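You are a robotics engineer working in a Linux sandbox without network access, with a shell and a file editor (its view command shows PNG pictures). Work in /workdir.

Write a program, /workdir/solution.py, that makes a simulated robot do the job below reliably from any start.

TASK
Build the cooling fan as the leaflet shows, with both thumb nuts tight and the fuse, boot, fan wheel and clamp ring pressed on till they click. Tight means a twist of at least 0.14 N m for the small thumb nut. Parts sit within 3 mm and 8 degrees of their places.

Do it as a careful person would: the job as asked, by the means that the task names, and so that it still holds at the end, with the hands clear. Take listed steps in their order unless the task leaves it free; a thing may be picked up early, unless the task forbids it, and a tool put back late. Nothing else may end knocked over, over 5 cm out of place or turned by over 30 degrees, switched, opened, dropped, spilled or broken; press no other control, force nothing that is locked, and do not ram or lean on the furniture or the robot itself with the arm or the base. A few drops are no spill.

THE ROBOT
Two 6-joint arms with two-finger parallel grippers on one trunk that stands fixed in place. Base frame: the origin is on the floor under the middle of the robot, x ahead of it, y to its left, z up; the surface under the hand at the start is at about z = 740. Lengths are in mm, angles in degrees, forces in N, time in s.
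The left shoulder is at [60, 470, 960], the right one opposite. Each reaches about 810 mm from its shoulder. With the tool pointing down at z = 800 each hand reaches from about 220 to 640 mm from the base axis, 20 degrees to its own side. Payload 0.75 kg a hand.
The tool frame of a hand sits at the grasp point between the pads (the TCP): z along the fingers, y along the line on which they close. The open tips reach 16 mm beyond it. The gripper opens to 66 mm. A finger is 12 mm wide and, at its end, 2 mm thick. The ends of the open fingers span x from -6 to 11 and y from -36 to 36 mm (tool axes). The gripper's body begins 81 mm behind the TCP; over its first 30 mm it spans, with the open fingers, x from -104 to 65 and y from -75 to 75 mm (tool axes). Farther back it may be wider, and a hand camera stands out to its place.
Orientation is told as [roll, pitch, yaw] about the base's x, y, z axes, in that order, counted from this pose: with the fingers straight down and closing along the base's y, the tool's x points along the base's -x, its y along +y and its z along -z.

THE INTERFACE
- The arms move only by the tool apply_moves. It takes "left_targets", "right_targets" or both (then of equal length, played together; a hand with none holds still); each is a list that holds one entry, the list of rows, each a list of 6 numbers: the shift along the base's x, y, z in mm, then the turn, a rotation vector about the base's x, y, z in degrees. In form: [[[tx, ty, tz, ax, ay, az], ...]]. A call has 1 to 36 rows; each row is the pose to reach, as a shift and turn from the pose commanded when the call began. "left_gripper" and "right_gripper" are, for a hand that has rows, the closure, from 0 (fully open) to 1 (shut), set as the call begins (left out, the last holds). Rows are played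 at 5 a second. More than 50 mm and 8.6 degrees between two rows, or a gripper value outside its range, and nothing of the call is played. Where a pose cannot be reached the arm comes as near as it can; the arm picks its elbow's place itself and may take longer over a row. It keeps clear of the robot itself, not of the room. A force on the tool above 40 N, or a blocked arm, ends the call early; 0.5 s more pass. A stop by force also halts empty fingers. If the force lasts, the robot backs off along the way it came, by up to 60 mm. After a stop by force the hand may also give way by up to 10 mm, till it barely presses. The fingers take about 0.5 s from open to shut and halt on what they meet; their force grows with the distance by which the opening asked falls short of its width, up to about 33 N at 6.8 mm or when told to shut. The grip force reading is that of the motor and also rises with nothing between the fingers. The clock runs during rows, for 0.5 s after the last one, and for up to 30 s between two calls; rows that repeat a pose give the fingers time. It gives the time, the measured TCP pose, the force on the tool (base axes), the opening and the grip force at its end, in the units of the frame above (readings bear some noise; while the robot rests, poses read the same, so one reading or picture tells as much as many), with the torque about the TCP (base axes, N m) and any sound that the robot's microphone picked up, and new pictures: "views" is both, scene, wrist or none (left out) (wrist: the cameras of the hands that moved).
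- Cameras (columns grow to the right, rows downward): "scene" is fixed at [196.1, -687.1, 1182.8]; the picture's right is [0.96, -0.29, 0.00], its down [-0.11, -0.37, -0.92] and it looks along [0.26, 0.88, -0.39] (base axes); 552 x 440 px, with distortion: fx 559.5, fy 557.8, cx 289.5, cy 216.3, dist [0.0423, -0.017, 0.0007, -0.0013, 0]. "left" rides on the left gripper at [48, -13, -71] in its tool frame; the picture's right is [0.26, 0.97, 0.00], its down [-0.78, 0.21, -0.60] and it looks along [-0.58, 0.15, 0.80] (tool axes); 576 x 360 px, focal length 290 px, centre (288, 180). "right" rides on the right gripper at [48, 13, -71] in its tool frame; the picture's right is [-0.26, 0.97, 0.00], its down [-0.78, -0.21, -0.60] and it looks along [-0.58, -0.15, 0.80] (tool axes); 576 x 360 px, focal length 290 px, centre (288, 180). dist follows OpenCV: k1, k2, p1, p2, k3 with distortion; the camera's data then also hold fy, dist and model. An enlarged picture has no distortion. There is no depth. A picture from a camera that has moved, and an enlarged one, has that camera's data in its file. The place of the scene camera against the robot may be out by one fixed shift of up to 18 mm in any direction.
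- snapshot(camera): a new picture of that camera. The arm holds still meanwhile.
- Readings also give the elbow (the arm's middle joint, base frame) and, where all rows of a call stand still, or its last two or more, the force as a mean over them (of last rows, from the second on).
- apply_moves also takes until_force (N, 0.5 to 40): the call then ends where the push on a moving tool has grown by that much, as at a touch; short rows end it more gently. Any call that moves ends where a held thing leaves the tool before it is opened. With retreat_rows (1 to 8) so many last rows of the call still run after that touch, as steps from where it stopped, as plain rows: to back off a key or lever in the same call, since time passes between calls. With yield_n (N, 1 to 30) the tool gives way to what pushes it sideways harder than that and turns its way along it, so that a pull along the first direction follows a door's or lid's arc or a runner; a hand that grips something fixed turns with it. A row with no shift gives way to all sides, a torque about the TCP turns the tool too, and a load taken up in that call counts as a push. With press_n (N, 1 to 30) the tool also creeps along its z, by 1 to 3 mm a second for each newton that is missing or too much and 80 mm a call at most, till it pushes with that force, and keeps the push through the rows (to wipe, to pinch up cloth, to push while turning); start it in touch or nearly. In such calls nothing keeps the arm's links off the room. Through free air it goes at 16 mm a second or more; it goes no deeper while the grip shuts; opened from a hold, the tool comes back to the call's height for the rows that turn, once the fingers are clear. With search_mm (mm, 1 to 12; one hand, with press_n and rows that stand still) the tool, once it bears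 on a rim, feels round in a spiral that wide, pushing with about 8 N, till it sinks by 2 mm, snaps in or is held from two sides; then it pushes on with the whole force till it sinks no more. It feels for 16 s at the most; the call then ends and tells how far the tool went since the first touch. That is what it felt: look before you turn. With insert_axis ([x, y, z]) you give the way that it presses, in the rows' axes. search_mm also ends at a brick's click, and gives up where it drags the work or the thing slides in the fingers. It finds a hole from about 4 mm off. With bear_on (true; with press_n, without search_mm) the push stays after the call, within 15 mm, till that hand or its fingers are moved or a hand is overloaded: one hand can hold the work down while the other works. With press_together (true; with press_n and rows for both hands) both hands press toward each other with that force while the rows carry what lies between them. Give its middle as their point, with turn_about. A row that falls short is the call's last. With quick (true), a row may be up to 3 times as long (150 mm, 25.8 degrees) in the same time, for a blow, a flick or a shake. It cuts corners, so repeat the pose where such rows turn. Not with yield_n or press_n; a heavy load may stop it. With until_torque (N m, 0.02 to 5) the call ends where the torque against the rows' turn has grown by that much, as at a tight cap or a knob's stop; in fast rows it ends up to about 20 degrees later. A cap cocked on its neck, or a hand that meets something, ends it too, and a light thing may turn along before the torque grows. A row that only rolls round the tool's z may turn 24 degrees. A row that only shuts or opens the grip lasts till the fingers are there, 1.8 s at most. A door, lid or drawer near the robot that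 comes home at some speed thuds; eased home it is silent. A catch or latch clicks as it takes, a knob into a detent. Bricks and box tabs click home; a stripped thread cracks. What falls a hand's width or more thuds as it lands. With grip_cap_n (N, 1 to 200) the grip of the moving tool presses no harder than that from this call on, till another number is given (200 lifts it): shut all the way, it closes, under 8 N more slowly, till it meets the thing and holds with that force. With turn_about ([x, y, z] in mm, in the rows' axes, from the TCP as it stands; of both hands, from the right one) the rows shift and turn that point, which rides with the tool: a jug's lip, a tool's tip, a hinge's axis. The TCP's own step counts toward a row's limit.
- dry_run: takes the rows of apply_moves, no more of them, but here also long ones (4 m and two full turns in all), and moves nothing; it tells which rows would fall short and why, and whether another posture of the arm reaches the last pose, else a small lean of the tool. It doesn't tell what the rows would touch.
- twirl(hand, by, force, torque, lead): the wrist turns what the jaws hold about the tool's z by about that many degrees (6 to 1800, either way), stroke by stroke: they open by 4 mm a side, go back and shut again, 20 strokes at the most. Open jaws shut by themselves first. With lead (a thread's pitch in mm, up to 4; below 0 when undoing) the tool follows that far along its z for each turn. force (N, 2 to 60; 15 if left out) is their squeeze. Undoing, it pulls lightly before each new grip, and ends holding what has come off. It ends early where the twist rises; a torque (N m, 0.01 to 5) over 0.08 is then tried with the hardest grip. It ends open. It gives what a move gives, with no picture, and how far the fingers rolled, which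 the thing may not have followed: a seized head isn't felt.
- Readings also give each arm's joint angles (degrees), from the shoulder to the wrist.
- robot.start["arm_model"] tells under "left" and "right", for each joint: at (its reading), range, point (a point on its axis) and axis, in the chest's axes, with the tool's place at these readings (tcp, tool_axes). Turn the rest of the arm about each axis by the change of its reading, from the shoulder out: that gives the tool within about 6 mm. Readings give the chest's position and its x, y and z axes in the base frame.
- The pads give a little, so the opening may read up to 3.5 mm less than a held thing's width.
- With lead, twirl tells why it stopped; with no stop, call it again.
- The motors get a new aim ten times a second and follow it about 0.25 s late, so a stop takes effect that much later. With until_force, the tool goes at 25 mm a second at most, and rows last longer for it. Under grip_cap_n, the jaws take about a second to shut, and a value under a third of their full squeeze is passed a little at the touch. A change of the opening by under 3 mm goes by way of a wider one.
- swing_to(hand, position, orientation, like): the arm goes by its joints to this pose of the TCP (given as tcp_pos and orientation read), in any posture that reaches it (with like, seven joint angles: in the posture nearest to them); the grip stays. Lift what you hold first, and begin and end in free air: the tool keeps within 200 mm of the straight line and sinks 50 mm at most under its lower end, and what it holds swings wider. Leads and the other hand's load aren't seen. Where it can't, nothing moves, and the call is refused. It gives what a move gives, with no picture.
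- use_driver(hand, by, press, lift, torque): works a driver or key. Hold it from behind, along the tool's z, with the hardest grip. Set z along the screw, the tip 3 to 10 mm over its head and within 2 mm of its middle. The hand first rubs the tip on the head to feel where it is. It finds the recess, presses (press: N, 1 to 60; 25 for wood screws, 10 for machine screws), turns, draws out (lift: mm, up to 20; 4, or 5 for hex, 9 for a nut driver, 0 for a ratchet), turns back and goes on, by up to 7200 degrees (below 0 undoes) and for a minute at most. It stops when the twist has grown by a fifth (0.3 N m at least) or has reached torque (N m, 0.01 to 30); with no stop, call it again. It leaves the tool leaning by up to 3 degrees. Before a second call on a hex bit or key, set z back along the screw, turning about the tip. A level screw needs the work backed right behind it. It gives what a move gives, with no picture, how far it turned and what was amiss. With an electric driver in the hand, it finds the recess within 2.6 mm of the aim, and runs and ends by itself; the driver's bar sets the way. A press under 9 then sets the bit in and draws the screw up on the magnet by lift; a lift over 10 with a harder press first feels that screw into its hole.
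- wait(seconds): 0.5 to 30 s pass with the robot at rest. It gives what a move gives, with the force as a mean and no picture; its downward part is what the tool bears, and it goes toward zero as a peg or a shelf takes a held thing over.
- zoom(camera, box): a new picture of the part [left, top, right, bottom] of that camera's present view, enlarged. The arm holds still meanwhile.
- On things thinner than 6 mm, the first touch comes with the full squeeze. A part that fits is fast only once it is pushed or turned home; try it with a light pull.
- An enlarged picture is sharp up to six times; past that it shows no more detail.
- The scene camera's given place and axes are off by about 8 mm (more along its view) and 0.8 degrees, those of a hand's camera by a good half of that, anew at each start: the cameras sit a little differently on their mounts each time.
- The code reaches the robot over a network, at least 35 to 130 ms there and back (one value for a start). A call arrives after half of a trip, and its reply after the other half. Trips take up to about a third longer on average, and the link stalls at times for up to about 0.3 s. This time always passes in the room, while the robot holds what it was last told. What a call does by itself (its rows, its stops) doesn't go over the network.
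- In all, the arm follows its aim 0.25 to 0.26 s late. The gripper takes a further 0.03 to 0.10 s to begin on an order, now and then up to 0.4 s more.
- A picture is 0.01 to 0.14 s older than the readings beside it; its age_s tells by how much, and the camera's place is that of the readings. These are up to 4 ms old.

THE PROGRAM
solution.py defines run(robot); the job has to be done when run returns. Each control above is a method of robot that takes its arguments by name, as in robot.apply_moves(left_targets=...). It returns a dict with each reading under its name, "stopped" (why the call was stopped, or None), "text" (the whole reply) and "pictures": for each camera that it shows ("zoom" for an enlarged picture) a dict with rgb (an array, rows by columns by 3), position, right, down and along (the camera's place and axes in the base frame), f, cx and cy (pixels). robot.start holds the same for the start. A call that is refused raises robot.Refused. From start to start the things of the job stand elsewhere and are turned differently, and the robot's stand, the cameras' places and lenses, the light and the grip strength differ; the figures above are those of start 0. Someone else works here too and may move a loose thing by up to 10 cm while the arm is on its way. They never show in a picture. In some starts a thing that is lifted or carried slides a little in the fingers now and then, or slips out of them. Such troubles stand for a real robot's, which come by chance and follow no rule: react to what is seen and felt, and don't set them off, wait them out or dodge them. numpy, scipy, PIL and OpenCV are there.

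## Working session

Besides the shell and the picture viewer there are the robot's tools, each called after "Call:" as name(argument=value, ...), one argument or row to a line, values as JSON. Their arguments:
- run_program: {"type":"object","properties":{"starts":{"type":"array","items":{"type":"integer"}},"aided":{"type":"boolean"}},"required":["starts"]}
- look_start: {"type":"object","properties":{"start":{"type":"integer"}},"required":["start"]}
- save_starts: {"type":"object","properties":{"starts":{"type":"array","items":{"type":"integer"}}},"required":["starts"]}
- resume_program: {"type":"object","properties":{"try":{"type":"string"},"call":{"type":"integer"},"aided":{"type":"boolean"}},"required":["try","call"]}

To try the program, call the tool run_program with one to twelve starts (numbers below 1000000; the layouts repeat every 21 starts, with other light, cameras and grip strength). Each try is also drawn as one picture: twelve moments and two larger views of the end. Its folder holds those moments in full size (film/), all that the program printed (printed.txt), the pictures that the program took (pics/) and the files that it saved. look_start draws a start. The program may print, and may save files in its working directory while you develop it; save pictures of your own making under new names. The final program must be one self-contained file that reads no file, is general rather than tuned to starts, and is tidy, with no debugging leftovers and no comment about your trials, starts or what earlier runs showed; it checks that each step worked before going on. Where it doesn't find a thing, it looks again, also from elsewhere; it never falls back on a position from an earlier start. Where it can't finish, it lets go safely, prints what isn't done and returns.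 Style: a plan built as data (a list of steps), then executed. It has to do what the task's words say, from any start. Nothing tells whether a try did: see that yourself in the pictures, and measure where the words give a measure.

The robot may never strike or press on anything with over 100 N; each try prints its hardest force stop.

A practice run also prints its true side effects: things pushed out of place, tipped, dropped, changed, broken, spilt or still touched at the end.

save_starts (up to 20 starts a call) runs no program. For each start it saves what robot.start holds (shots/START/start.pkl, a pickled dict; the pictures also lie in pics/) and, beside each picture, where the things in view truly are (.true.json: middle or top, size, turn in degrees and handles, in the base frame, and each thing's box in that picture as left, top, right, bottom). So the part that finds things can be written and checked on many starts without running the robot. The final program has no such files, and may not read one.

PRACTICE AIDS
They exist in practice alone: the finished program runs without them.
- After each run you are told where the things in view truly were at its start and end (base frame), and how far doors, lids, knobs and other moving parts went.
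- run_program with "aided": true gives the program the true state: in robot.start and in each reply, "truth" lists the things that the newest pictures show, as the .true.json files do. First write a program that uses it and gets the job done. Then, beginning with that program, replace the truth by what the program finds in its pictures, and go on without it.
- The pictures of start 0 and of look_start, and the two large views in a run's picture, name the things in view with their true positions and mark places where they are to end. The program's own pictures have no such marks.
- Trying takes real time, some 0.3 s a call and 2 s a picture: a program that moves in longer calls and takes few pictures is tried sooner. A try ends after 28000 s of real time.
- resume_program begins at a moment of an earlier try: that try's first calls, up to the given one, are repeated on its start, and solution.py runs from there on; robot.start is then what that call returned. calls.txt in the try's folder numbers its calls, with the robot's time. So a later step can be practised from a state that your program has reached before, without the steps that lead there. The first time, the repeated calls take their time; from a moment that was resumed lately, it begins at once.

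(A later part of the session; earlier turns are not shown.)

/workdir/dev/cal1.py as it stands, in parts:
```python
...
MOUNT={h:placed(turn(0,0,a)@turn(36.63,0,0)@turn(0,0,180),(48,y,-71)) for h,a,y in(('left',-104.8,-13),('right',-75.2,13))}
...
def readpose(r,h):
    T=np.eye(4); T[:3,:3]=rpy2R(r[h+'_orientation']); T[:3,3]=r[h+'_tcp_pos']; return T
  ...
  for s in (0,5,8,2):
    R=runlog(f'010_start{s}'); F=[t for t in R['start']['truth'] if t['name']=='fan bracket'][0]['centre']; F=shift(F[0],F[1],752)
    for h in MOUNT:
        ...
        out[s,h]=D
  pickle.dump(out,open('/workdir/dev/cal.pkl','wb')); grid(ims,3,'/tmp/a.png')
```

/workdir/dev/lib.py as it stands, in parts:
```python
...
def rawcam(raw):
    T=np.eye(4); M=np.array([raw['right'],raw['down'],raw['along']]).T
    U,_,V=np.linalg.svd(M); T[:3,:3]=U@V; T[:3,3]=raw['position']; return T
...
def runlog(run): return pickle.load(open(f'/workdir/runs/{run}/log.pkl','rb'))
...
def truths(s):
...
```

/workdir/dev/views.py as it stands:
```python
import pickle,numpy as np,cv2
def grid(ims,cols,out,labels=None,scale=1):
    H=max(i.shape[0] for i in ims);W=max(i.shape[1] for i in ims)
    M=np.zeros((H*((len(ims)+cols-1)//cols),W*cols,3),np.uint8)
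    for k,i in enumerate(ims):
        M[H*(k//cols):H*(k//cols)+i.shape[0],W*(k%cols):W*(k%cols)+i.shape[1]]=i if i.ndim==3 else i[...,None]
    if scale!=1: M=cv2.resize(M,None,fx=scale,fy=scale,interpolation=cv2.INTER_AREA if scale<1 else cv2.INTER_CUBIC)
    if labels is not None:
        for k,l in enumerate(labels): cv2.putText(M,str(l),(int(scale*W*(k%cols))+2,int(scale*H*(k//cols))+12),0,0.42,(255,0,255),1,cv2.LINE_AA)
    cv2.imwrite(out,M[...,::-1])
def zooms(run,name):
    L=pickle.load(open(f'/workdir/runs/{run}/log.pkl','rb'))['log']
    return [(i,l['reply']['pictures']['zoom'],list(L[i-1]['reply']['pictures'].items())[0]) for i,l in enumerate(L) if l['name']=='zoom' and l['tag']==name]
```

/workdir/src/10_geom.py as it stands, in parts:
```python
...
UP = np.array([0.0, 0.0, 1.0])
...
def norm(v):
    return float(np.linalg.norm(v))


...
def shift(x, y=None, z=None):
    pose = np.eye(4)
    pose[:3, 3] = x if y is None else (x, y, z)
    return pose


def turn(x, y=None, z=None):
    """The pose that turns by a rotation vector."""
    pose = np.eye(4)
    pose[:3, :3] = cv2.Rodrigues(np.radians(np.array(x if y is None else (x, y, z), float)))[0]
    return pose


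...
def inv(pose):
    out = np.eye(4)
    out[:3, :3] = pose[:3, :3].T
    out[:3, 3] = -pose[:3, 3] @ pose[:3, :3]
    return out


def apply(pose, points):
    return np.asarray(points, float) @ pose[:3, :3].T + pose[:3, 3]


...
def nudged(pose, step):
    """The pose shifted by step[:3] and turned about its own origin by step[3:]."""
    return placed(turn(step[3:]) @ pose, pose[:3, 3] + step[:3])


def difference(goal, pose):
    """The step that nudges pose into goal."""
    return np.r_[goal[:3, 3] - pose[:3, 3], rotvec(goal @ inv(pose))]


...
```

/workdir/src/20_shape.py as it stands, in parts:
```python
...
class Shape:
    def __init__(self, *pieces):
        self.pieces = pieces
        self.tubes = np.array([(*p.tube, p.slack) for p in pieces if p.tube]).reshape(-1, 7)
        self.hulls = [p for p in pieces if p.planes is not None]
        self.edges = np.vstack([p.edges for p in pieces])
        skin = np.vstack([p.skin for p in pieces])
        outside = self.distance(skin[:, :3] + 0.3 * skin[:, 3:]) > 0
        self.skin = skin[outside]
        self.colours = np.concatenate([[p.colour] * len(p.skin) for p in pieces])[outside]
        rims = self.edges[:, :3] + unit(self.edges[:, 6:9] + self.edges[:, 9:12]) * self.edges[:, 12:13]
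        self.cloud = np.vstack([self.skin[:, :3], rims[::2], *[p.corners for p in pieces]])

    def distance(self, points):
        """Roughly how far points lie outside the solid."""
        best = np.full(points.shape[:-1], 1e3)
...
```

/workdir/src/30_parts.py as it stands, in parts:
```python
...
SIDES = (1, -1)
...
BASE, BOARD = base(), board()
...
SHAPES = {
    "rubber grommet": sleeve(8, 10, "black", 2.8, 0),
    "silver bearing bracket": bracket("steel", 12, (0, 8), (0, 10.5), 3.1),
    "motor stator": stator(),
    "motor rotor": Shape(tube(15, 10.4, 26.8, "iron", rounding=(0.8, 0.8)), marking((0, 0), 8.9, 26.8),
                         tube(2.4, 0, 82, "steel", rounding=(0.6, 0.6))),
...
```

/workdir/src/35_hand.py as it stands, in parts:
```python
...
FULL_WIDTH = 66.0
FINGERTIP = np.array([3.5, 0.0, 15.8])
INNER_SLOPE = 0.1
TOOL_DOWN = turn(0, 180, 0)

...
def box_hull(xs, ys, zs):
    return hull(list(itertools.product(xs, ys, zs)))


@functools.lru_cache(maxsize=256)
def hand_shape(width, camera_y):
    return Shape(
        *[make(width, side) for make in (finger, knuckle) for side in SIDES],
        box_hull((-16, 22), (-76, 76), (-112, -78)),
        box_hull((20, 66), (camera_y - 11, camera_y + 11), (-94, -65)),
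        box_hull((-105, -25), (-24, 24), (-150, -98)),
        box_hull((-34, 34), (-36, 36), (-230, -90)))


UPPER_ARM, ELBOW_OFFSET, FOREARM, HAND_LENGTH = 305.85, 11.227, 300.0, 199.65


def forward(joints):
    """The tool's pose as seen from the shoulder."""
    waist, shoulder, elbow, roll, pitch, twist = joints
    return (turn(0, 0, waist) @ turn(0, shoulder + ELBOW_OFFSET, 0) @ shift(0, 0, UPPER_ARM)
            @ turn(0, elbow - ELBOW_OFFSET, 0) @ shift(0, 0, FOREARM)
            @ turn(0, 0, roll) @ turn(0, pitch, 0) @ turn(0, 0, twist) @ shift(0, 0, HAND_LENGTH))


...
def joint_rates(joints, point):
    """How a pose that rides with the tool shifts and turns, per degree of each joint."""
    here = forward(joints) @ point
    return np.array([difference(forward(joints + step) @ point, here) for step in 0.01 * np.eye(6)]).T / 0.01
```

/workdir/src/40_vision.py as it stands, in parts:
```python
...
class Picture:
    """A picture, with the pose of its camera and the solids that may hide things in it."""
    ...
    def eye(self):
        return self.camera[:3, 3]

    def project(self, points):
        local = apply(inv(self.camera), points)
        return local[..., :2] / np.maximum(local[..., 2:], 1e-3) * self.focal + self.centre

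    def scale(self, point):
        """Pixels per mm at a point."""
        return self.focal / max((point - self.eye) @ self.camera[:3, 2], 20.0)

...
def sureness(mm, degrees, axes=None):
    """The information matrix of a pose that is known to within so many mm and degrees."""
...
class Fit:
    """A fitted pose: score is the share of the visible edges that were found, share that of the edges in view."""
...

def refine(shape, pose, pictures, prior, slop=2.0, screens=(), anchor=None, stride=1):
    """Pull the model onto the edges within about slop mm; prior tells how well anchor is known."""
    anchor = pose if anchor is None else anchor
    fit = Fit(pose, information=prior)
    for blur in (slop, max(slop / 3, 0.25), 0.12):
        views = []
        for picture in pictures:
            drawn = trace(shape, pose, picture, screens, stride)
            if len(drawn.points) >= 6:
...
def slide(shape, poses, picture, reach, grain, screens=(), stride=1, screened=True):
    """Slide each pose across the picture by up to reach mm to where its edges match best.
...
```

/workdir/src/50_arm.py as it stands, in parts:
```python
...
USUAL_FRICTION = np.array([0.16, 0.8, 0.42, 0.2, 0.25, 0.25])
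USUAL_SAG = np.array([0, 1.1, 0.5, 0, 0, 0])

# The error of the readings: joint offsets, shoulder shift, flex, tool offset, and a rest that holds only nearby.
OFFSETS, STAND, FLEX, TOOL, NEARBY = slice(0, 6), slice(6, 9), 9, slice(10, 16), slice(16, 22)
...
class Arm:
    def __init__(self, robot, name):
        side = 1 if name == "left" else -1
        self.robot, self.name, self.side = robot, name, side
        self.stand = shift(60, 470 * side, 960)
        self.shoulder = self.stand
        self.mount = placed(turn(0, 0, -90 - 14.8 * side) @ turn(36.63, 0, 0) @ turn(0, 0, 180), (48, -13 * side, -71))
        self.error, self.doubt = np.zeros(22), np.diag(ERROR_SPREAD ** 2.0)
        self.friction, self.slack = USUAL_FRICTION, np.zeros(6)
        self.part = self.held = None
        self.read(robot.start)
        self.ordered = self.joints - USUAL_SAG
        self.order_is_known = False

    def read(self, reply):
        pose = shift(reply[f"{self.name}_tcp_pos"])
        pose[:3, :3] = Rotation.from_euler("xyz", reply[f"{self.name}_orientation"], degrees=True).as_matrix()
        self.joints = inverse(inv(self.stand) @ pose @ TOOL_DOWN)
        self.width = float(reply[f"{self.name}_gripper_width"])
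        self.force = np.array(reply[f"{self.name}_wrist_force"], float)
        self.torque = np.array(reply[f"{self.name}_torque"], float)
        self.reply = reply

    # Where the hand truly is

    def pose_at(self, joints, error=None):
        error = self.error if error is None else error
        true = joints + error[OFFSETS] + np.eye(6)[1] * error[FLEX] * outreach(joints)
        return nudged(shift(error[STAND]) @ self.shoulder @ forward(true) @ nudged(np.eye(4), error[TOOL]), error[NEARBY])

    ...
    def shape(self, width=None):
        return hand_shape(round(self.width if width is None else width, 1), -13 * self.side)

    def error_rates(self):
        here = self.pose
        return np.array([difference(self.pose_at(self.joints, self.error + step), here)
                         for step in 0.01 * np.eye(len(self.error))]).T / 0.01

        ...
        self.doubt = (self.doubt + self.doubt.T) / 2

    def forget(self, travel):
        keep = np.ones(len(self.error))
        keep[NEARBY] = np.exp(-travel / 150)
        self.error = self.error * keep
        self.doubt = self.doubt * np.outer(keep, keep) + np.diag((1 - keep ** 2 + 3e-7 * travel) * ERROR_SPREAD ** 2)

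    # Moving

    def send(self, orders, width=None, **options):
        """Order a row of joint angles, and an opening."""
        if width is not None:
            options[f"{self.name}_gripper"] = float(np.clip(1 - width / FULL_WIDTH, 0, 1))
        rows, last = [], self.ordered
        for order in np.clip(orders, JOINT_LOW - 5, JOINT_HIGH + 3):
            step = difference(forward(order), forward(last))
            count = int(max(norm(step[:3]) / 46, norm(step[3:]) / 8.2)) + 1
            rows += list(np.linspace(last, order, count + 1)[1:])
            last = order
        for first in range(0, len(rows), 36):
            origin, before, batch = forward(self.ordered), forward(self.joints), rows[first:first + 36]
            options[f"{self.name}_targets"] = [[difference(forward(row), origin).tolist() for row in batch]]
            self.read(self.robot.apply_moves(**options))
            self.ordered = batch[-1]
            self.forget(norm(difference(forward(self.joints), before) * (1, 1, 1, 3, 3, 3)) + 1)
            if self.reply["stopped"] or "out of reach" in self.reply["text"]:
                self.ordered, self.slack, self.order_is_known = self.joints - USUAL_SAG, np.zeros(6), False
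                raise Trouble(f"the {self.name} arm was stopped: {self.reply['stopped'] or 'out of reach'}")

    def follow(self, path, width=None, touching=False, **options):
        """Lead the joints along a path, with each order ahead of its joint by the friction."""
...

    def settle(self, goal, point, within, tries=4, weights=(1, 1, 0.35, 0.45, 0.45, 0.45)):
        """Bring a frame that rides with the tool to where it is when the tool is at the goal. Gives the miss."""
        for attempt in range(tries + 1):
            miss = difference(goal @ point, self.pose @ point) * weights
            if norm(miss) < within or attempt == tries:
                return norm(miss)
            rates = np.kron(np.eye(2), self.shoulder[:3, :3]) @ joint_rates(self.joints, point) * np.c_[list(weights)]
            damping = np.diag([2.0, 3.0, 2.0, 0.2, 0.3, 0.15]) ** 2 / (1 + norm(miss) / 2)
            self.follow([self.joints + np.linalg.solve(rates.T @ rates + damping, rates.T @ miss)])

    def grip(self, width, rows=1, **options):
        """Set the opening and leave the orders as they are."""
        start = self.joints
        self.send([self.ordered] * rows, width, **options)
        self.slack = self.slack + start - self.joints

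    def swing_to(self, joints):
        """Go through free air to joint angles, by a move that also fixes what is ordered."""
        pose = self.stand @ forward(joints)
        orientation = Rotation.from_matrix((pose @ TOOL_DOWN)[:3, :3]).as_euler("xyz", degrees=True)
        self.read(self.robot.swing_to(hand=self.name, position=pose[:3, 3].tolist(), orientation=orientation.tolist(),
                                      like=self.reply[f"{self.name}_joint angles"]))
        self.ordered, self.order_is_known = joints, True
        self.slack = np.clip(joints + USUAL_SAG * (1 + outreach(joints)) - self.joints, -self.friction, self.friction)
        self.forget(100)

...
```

```bash
cd /workdir/dev; python - <<EOF
from lib import *
L=runlog('012_start15')
for tag,o,q,r in L[:52]:
    d=difference(forward(q),forward(o)); R=forward(o)[:3,:3]
    print(tag,r['clock'],q-o,'|',d[:3]@turn(0,0,-43)[:3,:3],d[3:]@R)
EOF
```

```text
zero 18.1 [-0.1   0.69  0.06  0.23  0.75 -0.05] | [-2.94 -1.1  -9.8 ] [0.11 1.5  0.22]
zero 18.9 [-0.09  0.7   0.03  0.22  0.76 -0.03] | [-2.87 -1.03 -9.8 ] [0.11 1.5  0.22]
zero 19.6 [-0.09  0.68  0.13  0.16  0.59  0.02] | [-2.87 -1.03 -9.8 ] [0.11 1.4  0.22]
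zero 20.4 [-0.09  0.7   0.08  0.17  0.61  0.02] | [-2.72 -1.04 -9.8 ] [0.11 1.4  0.22]
tiny 21.2 [-0.09  0.71  0.09  0.16  0.6   0.02] | [-2.72 -1.04 -9.9 ] [0.11 1.4  0.21]
tiny 21.9 [-0.08  0.73  0.06  0.15  0.61  0.04] | [-2.65 -0.97 -9.9 ] [0.11 1.4  0.21]
tiny 22.7 [-0.08  0.74  0.04  0.14  0.62  0.05] | [-2.58 -0.9  -9.9 ] [0.11 1.4  0.21]
tiny 23.5 [-0.08  0.74  0.04  0.14  0.62  0.05] | [-2.58 -0.9  -9.9 ] [0.11 1.4  0.21]
tiny 24.3 [-0.12  0.8  -0.04  0.52  0.63 -0.34] | [ -2.3   -0.91 -10.  ] [0.01 1.4  0.21]
tiny 25.1 [-0.12  0.8  -0.04  0.52  0.63 -0.35] | [ -2.3   -0.91 -10.  ] [0.01 1.4  0.21]
tiny 25.9 [-0.13  0.82 -0.06  0.54  0.63 -0.37] | [ -2.23  -0.98 -10.1 ] [0.01 1.4  0.21]
tiny 26.6 [-0.12  0.83 -0.09  0.53  0.64 -0.35] | [ -2.15  -0.92 -10.1 ] [0.01 1.4  0.21]
small 27.4 [-0.12  0.83 -0.09  0.53  0.64 -0.36] | [ -2.15  -0.92 -10.1 ] [0.01 1.4  0.2 ]
small 28.2 [-0.11  0.85 -0.1   0.51  0.64 -0.36] | [ -2.08  -0.85 -10.2 ] [0.01 1.4  0.18]
small 29.0 [-0.11  0.85 -0.1   0.51  0.64 -0.38] | [ -2.08  -0.85 -10.2 ] [0.01 1.4  0.16]
small 29.8 [-0.1   0.85 -0.08  0.49  0.61 -0.37] | [ -2.15  -0.77 -10.3 ] [0.01 1.4  0.14]
small 30.6 [-0.1   0.86 -0.07  0.48  0.6  -0.39] | [ -2.15  -0.77 -10.4 ] [0.01 1.4  0.12]
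small 31.3 [-0.16  0.84  0.05  0.79  0.49 -0.81] | [ -2.44  -1.05 -10.8 ] [-0.06  1.4   0.03]
small 32.1 [-0.12  0.87  0.22  0.68  0.39 -0.69] | [ -3.07  -0.67 -12.1 ] [-0.06  1.5   0.01]
small 32.9 [-0.12  0.86  0.27  0.67  0.34 -0.7 ] | [ -3.21  -0.67 -12.3 ] [-0.06  1.5  -0.01]
5 33.7 [-0.11  0.85  0.32  0.54  0.31 -0.78] | [ -3.35  -0.66 -12.4 ] [-0.03  1.5  -0.23]
5 34.4 [-0.07  0.81  0.35 -0.48  0.36  0.56] | [ -3.52  -1.5  -12.2 ] [0.31 1.5  0.12]
5 35.2 [-0.08  0.8   0.43 -0.44  0.19  0.29] | [ -3.45  -1.44 -12.2 ] [ 0.28  1.39 -0.11]
5 36.0 [-0.08  0.8   0.43 -0.44  0.19 -0.01] | [ -3.45  -1.44 -12.2 ] [ 0.28  1.39 -0.41]
5 36.8 [-0.15  0.84  0.31  1.22  0.29 -1.49] | [ -3.27  -0.31 -12.2 ] [-0.19  1.49 -0.26]
5 37.5 [-0.12  0.84  0.32  0.5   0.3  -0.44] | [ -3.29  -0.88 -12.2 ] [0.04 1.47 0.09]
5 38.3 [-0.12  0.85  0.32  0.5   0.29 -0.74] | [ -3.29  -0.88 -12.3 ] [ 0.04  1.47 -0.21]
5 39.1 [-0.12  0.83  0.37  0.73  0.14 -1.05] | [ -3.13  -0.6  -12.1 ] [-0.05  1.36 -0.3 ]
5 39.9 [-0.12  0.83  0.39  0.83  0.12 -0.97] | [ -3.2   -0.38 -12.2 ] [-0.09  1.37 -0.14]
5 40.6 [-0.09  0.87  0.37 -0.23  0.15  0.28] | [ -3.16  -1.3  -12.5 ] [0.24 1.37 0.08]
5 41.4 [-0.09  0.87  0.37 -0.32  0.16  0.58] | [ -3.16  -1.45 -12.5 ] [0.26 1.37 0.31]
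5 42.2 [-0.11  0.87  0.36 -0.14  0.16  0.34] | [ -3.16  -1.45 -12.5 ] [0.21 1.38 0.25]
5 43.0 [-0.08  0.89  0.33 -0.36  0.2   0.51] | [ -3.09  -1.38 -12.5 ] [0.26 1.39 0.18]
5 43.8 [-0.08  0.89  0.33 -0.36  0.2   0.81] | [ -3.09  -1.38 -12.5 ] [0.25 1.39 0.48]
5 44.5 [-0.13  0.88  0.33  0.08  0.18  0.22] | [ -3.09  -1.38 -12.5 ] [0.13 1.4  0.35]
5 45.3 [-0.07  0.9   0.3  -0.41  0.22  0.74] | [ -3.02  -1.31 -12.5 ] [0.25 1.4  0.36]
4 46.1 [-0.08  0.89  0.32 -0.4   0.06  0.72] | [ -2.72  -1.33 -12.13] [0.23 1.25 0.36]
4 46.9 [-0.09  0.89  0.31  0.72 -0.03 -0.71] | [ -2.53  -0.21 -11.97] [-0.14  1.2   0.  ]
4 47.7 [-0.08  0.88  0.33  0.69 -0.18 -0.68] | [ -2.22  -0.09 -11.6 ] [-0.15  1.05  0.  ]
4 48.4 [-0.09  0.88  0.37  0.7  -0.37 -0.69] | [ -1.92  -0.11 -11.44] [-0.17  0.9  -0.  ]
4 49.2 [-0.07  0.9   0.35  0.26  0.09 -0.26] | [ -3.05  -0.5  -12.58] [ 0.01  1.36 -0.  ]
4 50.0 [-0.04  0.9   0.35 -0.08 -0.04  0.08] | [ -2.68  -0.59 -12.22] [ 0.09  1.21 -0.  ]
4 50.8 [-0.05  0.92  0.31 -0.04 -0.07  0.04] | [ -2.45  -0.54 -12.06] [ 0.07  1.16 -0.  ]
4 51.5 [-0.05  0.93  0.32 -0.04 -0.23  0.04] | [ -2.07  -0.49 -11.8 ] [ 0.06  1.01 -0.  ]
4 52.3 [-0.04  0.91  0.34 -0.06 -0.09  0.07] | [ -2.52  -0.46 -12.16] [ 0.07  1.16 -0.  ]
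4 53.1 [-0.04  0.91  0.37 -0.05  0.03  0.05] | [ -2.97  -0.58 -12.62] [ 0.09  1.31 -0.  ]
4 53.9 [-0.04  0.92  0.37 -0.06  0.17  0.06] | [ -3.34  -0.63 -13.08] [ 0.11  1.46 -0.  ]
4 54.7 [-0.04  0.91  0.35  0.27  0.45 -0.02] | [ -3.91  -0.32 -13.44] [0.03 1.7  0.22]
4 55.4 [-0.04  0.91  0.35  0.27  0.6  -0.02] | [ -4.28  -0.37 -13.8 ] [0.05 1.85 0.22]
4 56.2 [-0.04  0.91  0.35  0.27  0.75 -0.02] | [ -4.66  -0.42 -14.17] [0.07 2.   0.22]
4 57.0 [-0.04  0.88  0.41  0.47  0.25 -0.58] | [ -3.67  -0.02 -13.13] [-0.06  1.55 -0.15]
4 57.8 [-0.05  0.89  0.37  0.86  0.31 -0.89] | [ -3.67   0.27 -13.2 ] [-0.17  1.6  -0.07]
```

```bash
cd /workdir; cat start0/pics/000_left.json | head -c 900; echo; cd dev; python - <<EOF
from lib import *
from cal1 import readpose,MOUNT
for s in (0,1,2,3):
    st=pickle.load(open(f'/workdir/shots/{s}/start.pkl','rb'))
    for h in MOUNT: print(s,h,difference(inv(readpose(st,h))@rawcam(st['pictures'][h]),MOUNT[h]),st['pictures'][h]['along'],st['pictures'][h]['f'])
print([k for k in st if k not in('pictures',)], st['pictures']['left'].keys())
print(st['chest position'],st['arm_model']['left']['joints'][0] if 'joints' in st['arm_model']['left'] else list(st['arm_model']['left']))
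for s in range(40):
    st=pickle.load(open(f'/workdir/shots/{s}/start.pkl','rb')); print(st['chest position'],end=' ')
EOF
```

```text
{"position": [379.4, 393.2, 1130.9], "right": [-0.2557, 0.9667, 0.0062], "down": [0.7834, 0.2036, 0.5872], "along": [0.5664, 0.155, -0.8095], "f": 289.5, "cx": 288.0, "cy": 180.0, "age_s": 0.035}
0 left [ 0.2  -0.28 -0.36 -0.07 -0.06 -0.02] [ 0.57  0.15 -0.81] 289.5
0 right [-0.23 -0.24  0.21 -0.09  0.01  0.06] [ 0.57 -0.16 -0.81] 289.5
1 left [-0.52  0.06 -0.5  -0.09 -0.03 -0.02] [ 0.57  0.16 -0.8 ] 289.5
1 right [ 0.87 -0.29  0.46 -0.07  0.03  0.06] [ 0.57 -0.16 -0.81] 289.5
2 left [-0.42  1.04 -0.76 -0.04  0.    0.  ] [ 0.57  0.16 -0.81] 289.5
2 right [ 0.33 -1.08 -0.04 -0.03  0.03  0.09] [ 0.57 -0.16 -0.81] 289.5
3 left [ 0.55 -0.08 -0.51  0.09  0.03 -0.04] [ 0.57  0.16 -0.81] 289.5
3 right [-1.75 -0.23  1.8   0.02  0.05  0.03] [ 0.57 -0.16 -0.81] 289.5
['stopped', 'text', 'clock', 'left_tcp_pos', 'left_orientation', 'left_wrist_force', 'left_torque', 'left_gripper_width', 'left_grasp_force', 'left_joint angles', 'left_elbow', 'right_tcp_pos', 'right_orientation', 'right_wrist_force', 'right_torque', 'right_gripper_width', 'right_grasp_force', 'right_joint angles', 'right_elbow', 'chest position', 'chest axes', 'arm_model'] dict_keys(['position', 'right', 'down', 'along', 'f', 'cx', 'cy', 'age_s', 'rgb'])
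[0.1, -0.0, 959.8] ['at', 'range', 'point', 'axis', 'slides', 'tcp', 'tool_axes']
[0.0, -0.1, 960.2] [-0.0, -0.2, 959.9] [-0.2, -0.1, 960.1] [0.1, -0.0, 959.8] [0.0, 0.1, 960.0] [-0.0, -0.0, 959.9] [-0.0, 0.2, 960.1] [-0.1, -0.1, 960.0] [-0.0, 0.0, 960.0] [-0.0, 0.1, 960.0] [-0.1, -0.0, 959.9] [-0.1, 0.2, 960.2] [-0.1, 0.0, 959.9] [0.1, 0.0, 959.9] [0.0, 0.0, 960.1] [-0.1, -0.0, 959.8] [-0.1, 0.0, 959.8] [0.0, 0.1, 960.0] [-0.2, -0.0, 960.0] [-0.0, 0.0, 959.9] [-0.1, 0.1, 960.1] [0.1, -0.1, 960.2] [-0.1, 0.0, 960.1] [0.2, 0.1, 959.9] [-0.0, 0.0, 960.1] [-0.0, -0.0, 960.2] [-0.0, 0.0, 959.9] [-0.0, -0.1, 960.1] [-0.1, 0.0, 959.9] [0.1, 0.0, 960.1] [-0.0, -0.0, 960.0] [0.0, 0.1, 960.1] [-0.0, 0.2, 959.8] [-0.1, -0.0, 960.0] [-0.0, -0.0, 960.1] [0.0, -0.1, 959.9] [0.0, 0.1, 960.1] [-0.0, -0.0, 960.0] [-0.0, 0.0, 960.0] [-0.1, 0.1, 960.0] 
```

```bash
cd /workdir; python - <<'EOF'
import re
p='src/35_hand.py'; s=open(p).read()
a=s.index('@functools.lru_cache'); b=s.index('UPPER_ARM, ELBOW_OFFSET')
s=s[:a]+'''@functools.lru_cache(maxsize=256)
def fingers(width):
    return Shape(*[make(width, side) for make in (finger, knuckle) for side in SIDES])


@functools.lru_cache(maxsize=256)
def hand_shape(width, side):
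    return Shape(
        *fingers(width).pieces,
        box_hull((-16, 22), (-76, 76), (-112, -78)),
        box_hull((20, 66), (-24 * side, -2 * side), (-94, -65)),
        box_hull((-105, -25), (-24, 24), (-150, -98)),
        box_hull((-34, 34), (-36, 36), (-230, -90)))


# Balls (x, y, z, radius) that enclose the hand.
HAND_BALLS = np.array([(3, 28, -2, 25), (3, -28, -2, 25), (2, 35, -45, 38), (2, -35, -45, 38), (3, 48, -95, 40),
                       (3, -48, -95, 40), (45, 0, -80, 36), (-68, 0, -124, 50), (0, 0, -140, 52), (0, 0, -200, 55)], float)

'''+s[b:]
s=s.replace('''FINGERTIP = np.array([3.5, 0.0, 15.8])
''','''FINGERTIP = np.array([3.5, 0.0, 15.8])
PADS = shift(3.5, 0.0, 13.0)
''')
open(p,'w').write(s)

p='src/50_arm.py'; s=open(p).read()
s=s.replace('''        self.part = self.held = None
''','''        self.other = self.part = self.held = None
''')
s=s.replace('''        self.reply = reply

''','''        self.reply = reply

    def hear(self, reply):
        self.read(reply)
        self.other.read(reply)

''')
s=s.replace("width, 1), -13 * self.side)","width, 1), self.side)")
s=s.replace('''    def error_rates(self):''','''    def balls(self, joints=None):
        """Balls (x, y, z, radius) that enclose the hand, the forearm and the load."""
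        joints = self.joints if joints is None else joints
        pose = self.pose_at(joints)
        upper = self.shoulder @ turn(0, 0, joints[0]) @ turn(0, joints[1] + ELBOW_OFFSET, 0)
        forearm = np.linspace(apply(pose, -HAND_LENGTH * UP), apply(upper, UPPER_ARM * UP), 6)[1:]
        balls = [np.c_[apply(pose, HAND_BALLS[:, :3]), HAND_BALLS[:, 3]], np.c_[forearm, [52] * 5]]
        if self.part:
            balls.append([*apply(pose @ self.held, self.part.shape.middle), self.part.shape.radius])
        return np.vstack(balls)

    def error_rates(self):''')
s=s.replace("self.read(self.robot.apply_moves(**options))","self.hear(self.robot.apply_moves(**options))")
s=s.replace("self.read(self.robot.swing_to(","self.hear(self.robot.swing_to(")
s=s.replace("self.ordered, self.slack, self.order_is_known = self.joints - USUAL_SAG, np.zeros(6), False","self.ordered, self.slack, self.order_is_known = self.joints, np.zeros(6), False")
s=s.replace('''    # Moving
''','''    # Seeing

    def picture(self, raw):
        return Picture(raw, self.pose @ self.mount, [(fingers(round(self.width, 1)), self.pose)])

    def snapshot(self):
        return self.picture(self.robot.snapshot(camera=self.name)["pictures"][self.name])

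    def view_from(self, pose, width):
        """What the camera would take in from a pose of the hand."""
        view = copy.copy(self.lens)
        view.camera, view.screens = pose @ self.mount, [(fingers(round(width, 1)), pose)]
        return view

    def zoom(self, points, margin):
        """An enlarged picture of some points, with a margin in mm."""
        view = self.view_from(self.pose, self.width)
        pixels = np.clip(view.project(points), 0, view.size)
        wanted = np.ptp(pixels, axis=0) + 2 * margin * view.scale(np.mean(points, 0))
        size = view.size * np.clip(np.ceil(72 * max(wanted / view.size)), 12, 60) / 72
        corner = np.clip((pixels.min(0) + pixels.max(0) - size) / 2, 0, view.size - size).round()
        box = np.r_[corner, corner + size].round().astype(int).tolist()
        return self.picture(self.robot.zoom(camera=self.name, box=box)["pictures"]["zoom"])

    def find_mount(self, raws):
        """See from the open fingers in some pictures how the camera sits on the hand."""
        shape, steps = fingers(round(self.width, 1)), []
        for picture in (Picture(raw, self.mount) for raw in raws):
            starts = slide(shape, [shift(self.mount[:3, 2] * depth) for depth in range(-18, 19, 3)], picture, 10, 0.8)
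            fit = best_fit(refine(shape, pose, [picture], sureness(4, 0.3), 1.5, anchor=np.eye(4)) for _, pose in starts[:2])
            steps.append((*difference(fit.pose, np.eye(4)), fit.score ** 12))
        steps = np.array(steps)
        self.mount = inv(nudged(np.eye(4), np.average(steps[:, :6], 0, steps[:, 6] + 1e-30))) @ self.mount

    # Moving
''')
s=s.replace('''        self.read(robot.start)
''','''        self.lens = Picture(robot.start["pictures"][name], self.mount)
        self.read(robot.start)
''')
a=s.index('    def settle('); b=s.index('    def grip(')
s=s[:a]+'''    def edge_toward(self, goal, point, weights, touching=False):
        """One fine step of a frame that rides with the tool. Joints move only where that is worth their friction."""
        miss = difference(goal, self.pose @ point) * weights
        rates = np.kron(np.eye(2), self.shoulder[:3, :3]) @ joint_rates(self.joints, point) * np.c_[weights]
        slack, steps = np.clip(self.slack, -self.friction, self.friction), []
        for moving in itertools.product((0, 1), repeat=6):
            used = rates * moving
            step = np.linalg.solve(used.T @ used + 0.02 * np.eye(6), used.T @ miss)
            scatter = (0.02 + 0.1 * abs(np.sign(step) * self.friction - slack)) * np.linalg.norm(used, axis=0)
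            steps.append((norm(miss - used @ step) ** 2 + norm(scatter) ** 2, step))
        self.follow([self.joints + min(steps[1:], key=lambda entry: entry[0])[1]], touching=touching)

    def settle(self, goal, point, within, tries=4, weights=SIDEWAYS):
        """Bring a frame that rides with the tool to the goal. Gives the weighted miss."""
        for attempt in range(tries + 1):
            miss = norm(difference(goal, self.pose @ point) * weights)
            if miss < within or attempt == tries:
                return miss
            self.edge_toward(goal, point, weights)

'''+s[b:]
s=s.replace('''USUAL_SAG = np.array([0, 1.1, 0.5, 0, 0, 0])
''','''USUAL_SAG = np.array([0, 1.1, 0.5, 0, 0, 0])
SIDEWAYS = np.array([1, 1, 0.3, 0.25, 0.25, 0.25])
''')
open(p,'w').write(s)

p='src/10_geom.py'; s=open(p).read(); s='import copy\n'+s; open(p,'w').write(s)
p='src/20_shape.py'; s=open(p).read()
s=s.replace('''*[p.corners for p in pieces]])
''','''*[p.corners for p in pieces]])
        self.middle = (self.cloud.min(0) + self.cloud.max(0)) / 2
        self.radius = np.linalg.norm(self.cloud - self.middle, axis=1).max()
''')
open(p,'w').write(s)
p='src/40_vision.py'; s=open(p).read()
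s=s.replace('''def refine(''','''def best_fit(fits):
    return max(fits, key=lambda fit: fit.score, default=Fit(np.eye(4)))


def refine(''')
open(p,'w').write(s)
EOF
cd dev; python - <<EOF
from lib import *
for k,s in SHAPES.items(): print(k,len(s.cloud),len(s.edges),s.middle,round(s.radius,1))
print(len(BASE.cloud),len(BOARD.cloud),len(BASE.edges),len(BOARD.edges))
for s in range(21):
    T=truths(s); F=[t for t in T if t['name']=='fan bracket'][0]['centre']; L=[t for t in T if t['name']=='fan leaflet'][0]
    print(s,np.subtract(L['centre'],F)[:2],L['yaw'],end='; ')
EOF
```

```text
rubber grommet 370 254 [0.03 0.   5.  ] 9.2
silver bearing bracket 786 776 [0.06 0.   6.  ] 39.8
motor stator 1707 1582 [17.   0.  11.5] 55.5
motor rotor 766 465 [ 0.04  0.   41.  ] 41.0
nylon collar 257 214 [0. 0. 4.] 7.3
gold bearing bracket 871 782 [ 0.06  0.   10.5 ] 40.7
small thumb nut 498 416 [0.   0.   9.35] 14.1
red thermal fuse 398 220 [0.  0.  8.5] 10.7
blue terminal boot 398 220 [0.  0.  8.5] 10.7
fan wheel 690 502 [ 0.14  0.02 20.5 ] 55.0
clamp ring 415 374 [0.  0.  4.5] 10.6
1562 1822 1164 1318
0 [241.  28.] -90.0; Traceback (most recent call last):
  File "<stdin>", line 5, in <module>
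IndexError: list index out of range
```

```bash
cd /workdir/dev; python - <<EOF
from lib import *
for s in range(21):
    T=truths(s); F=[t for t in T if t['name']=='fan bracket']; B=[t for t in T if t['name']=='fan job board']; L=[t for t in T if t['name']=='fan leaflet']
    print(s,len(T),np.subtract(L[0]['centre'],B[0]['centre'])[:2]-(7,0) if L and B else None,end='; ')
ims=[cv2.imread(f'/workdir/shots/{s}/pics/000_scene.png')[...,::-1] for s in (1,2,3,4,6,7,9,14,16)]
grid(ims,3,'/tmp/a.png',[1,2,3,4,6,7,9,14,16],.8)
EOF
```

```text
0 16 [241.  28.]; 1 15 None; 2 15 None; 3 15 None; 4 15 None; 5 15 None; 6 16 [248.  87.]; 7 15 None; 8 15 None; 9 15 None; 10 16 [253. 140.]; 11 15 None; 12 16 [255.  62.]; 13 15 None; 14 15 None; 15 15 None; 16 15 None; 17 15 None; 18 15 None; 19 15 None; 20 15 None; 
```

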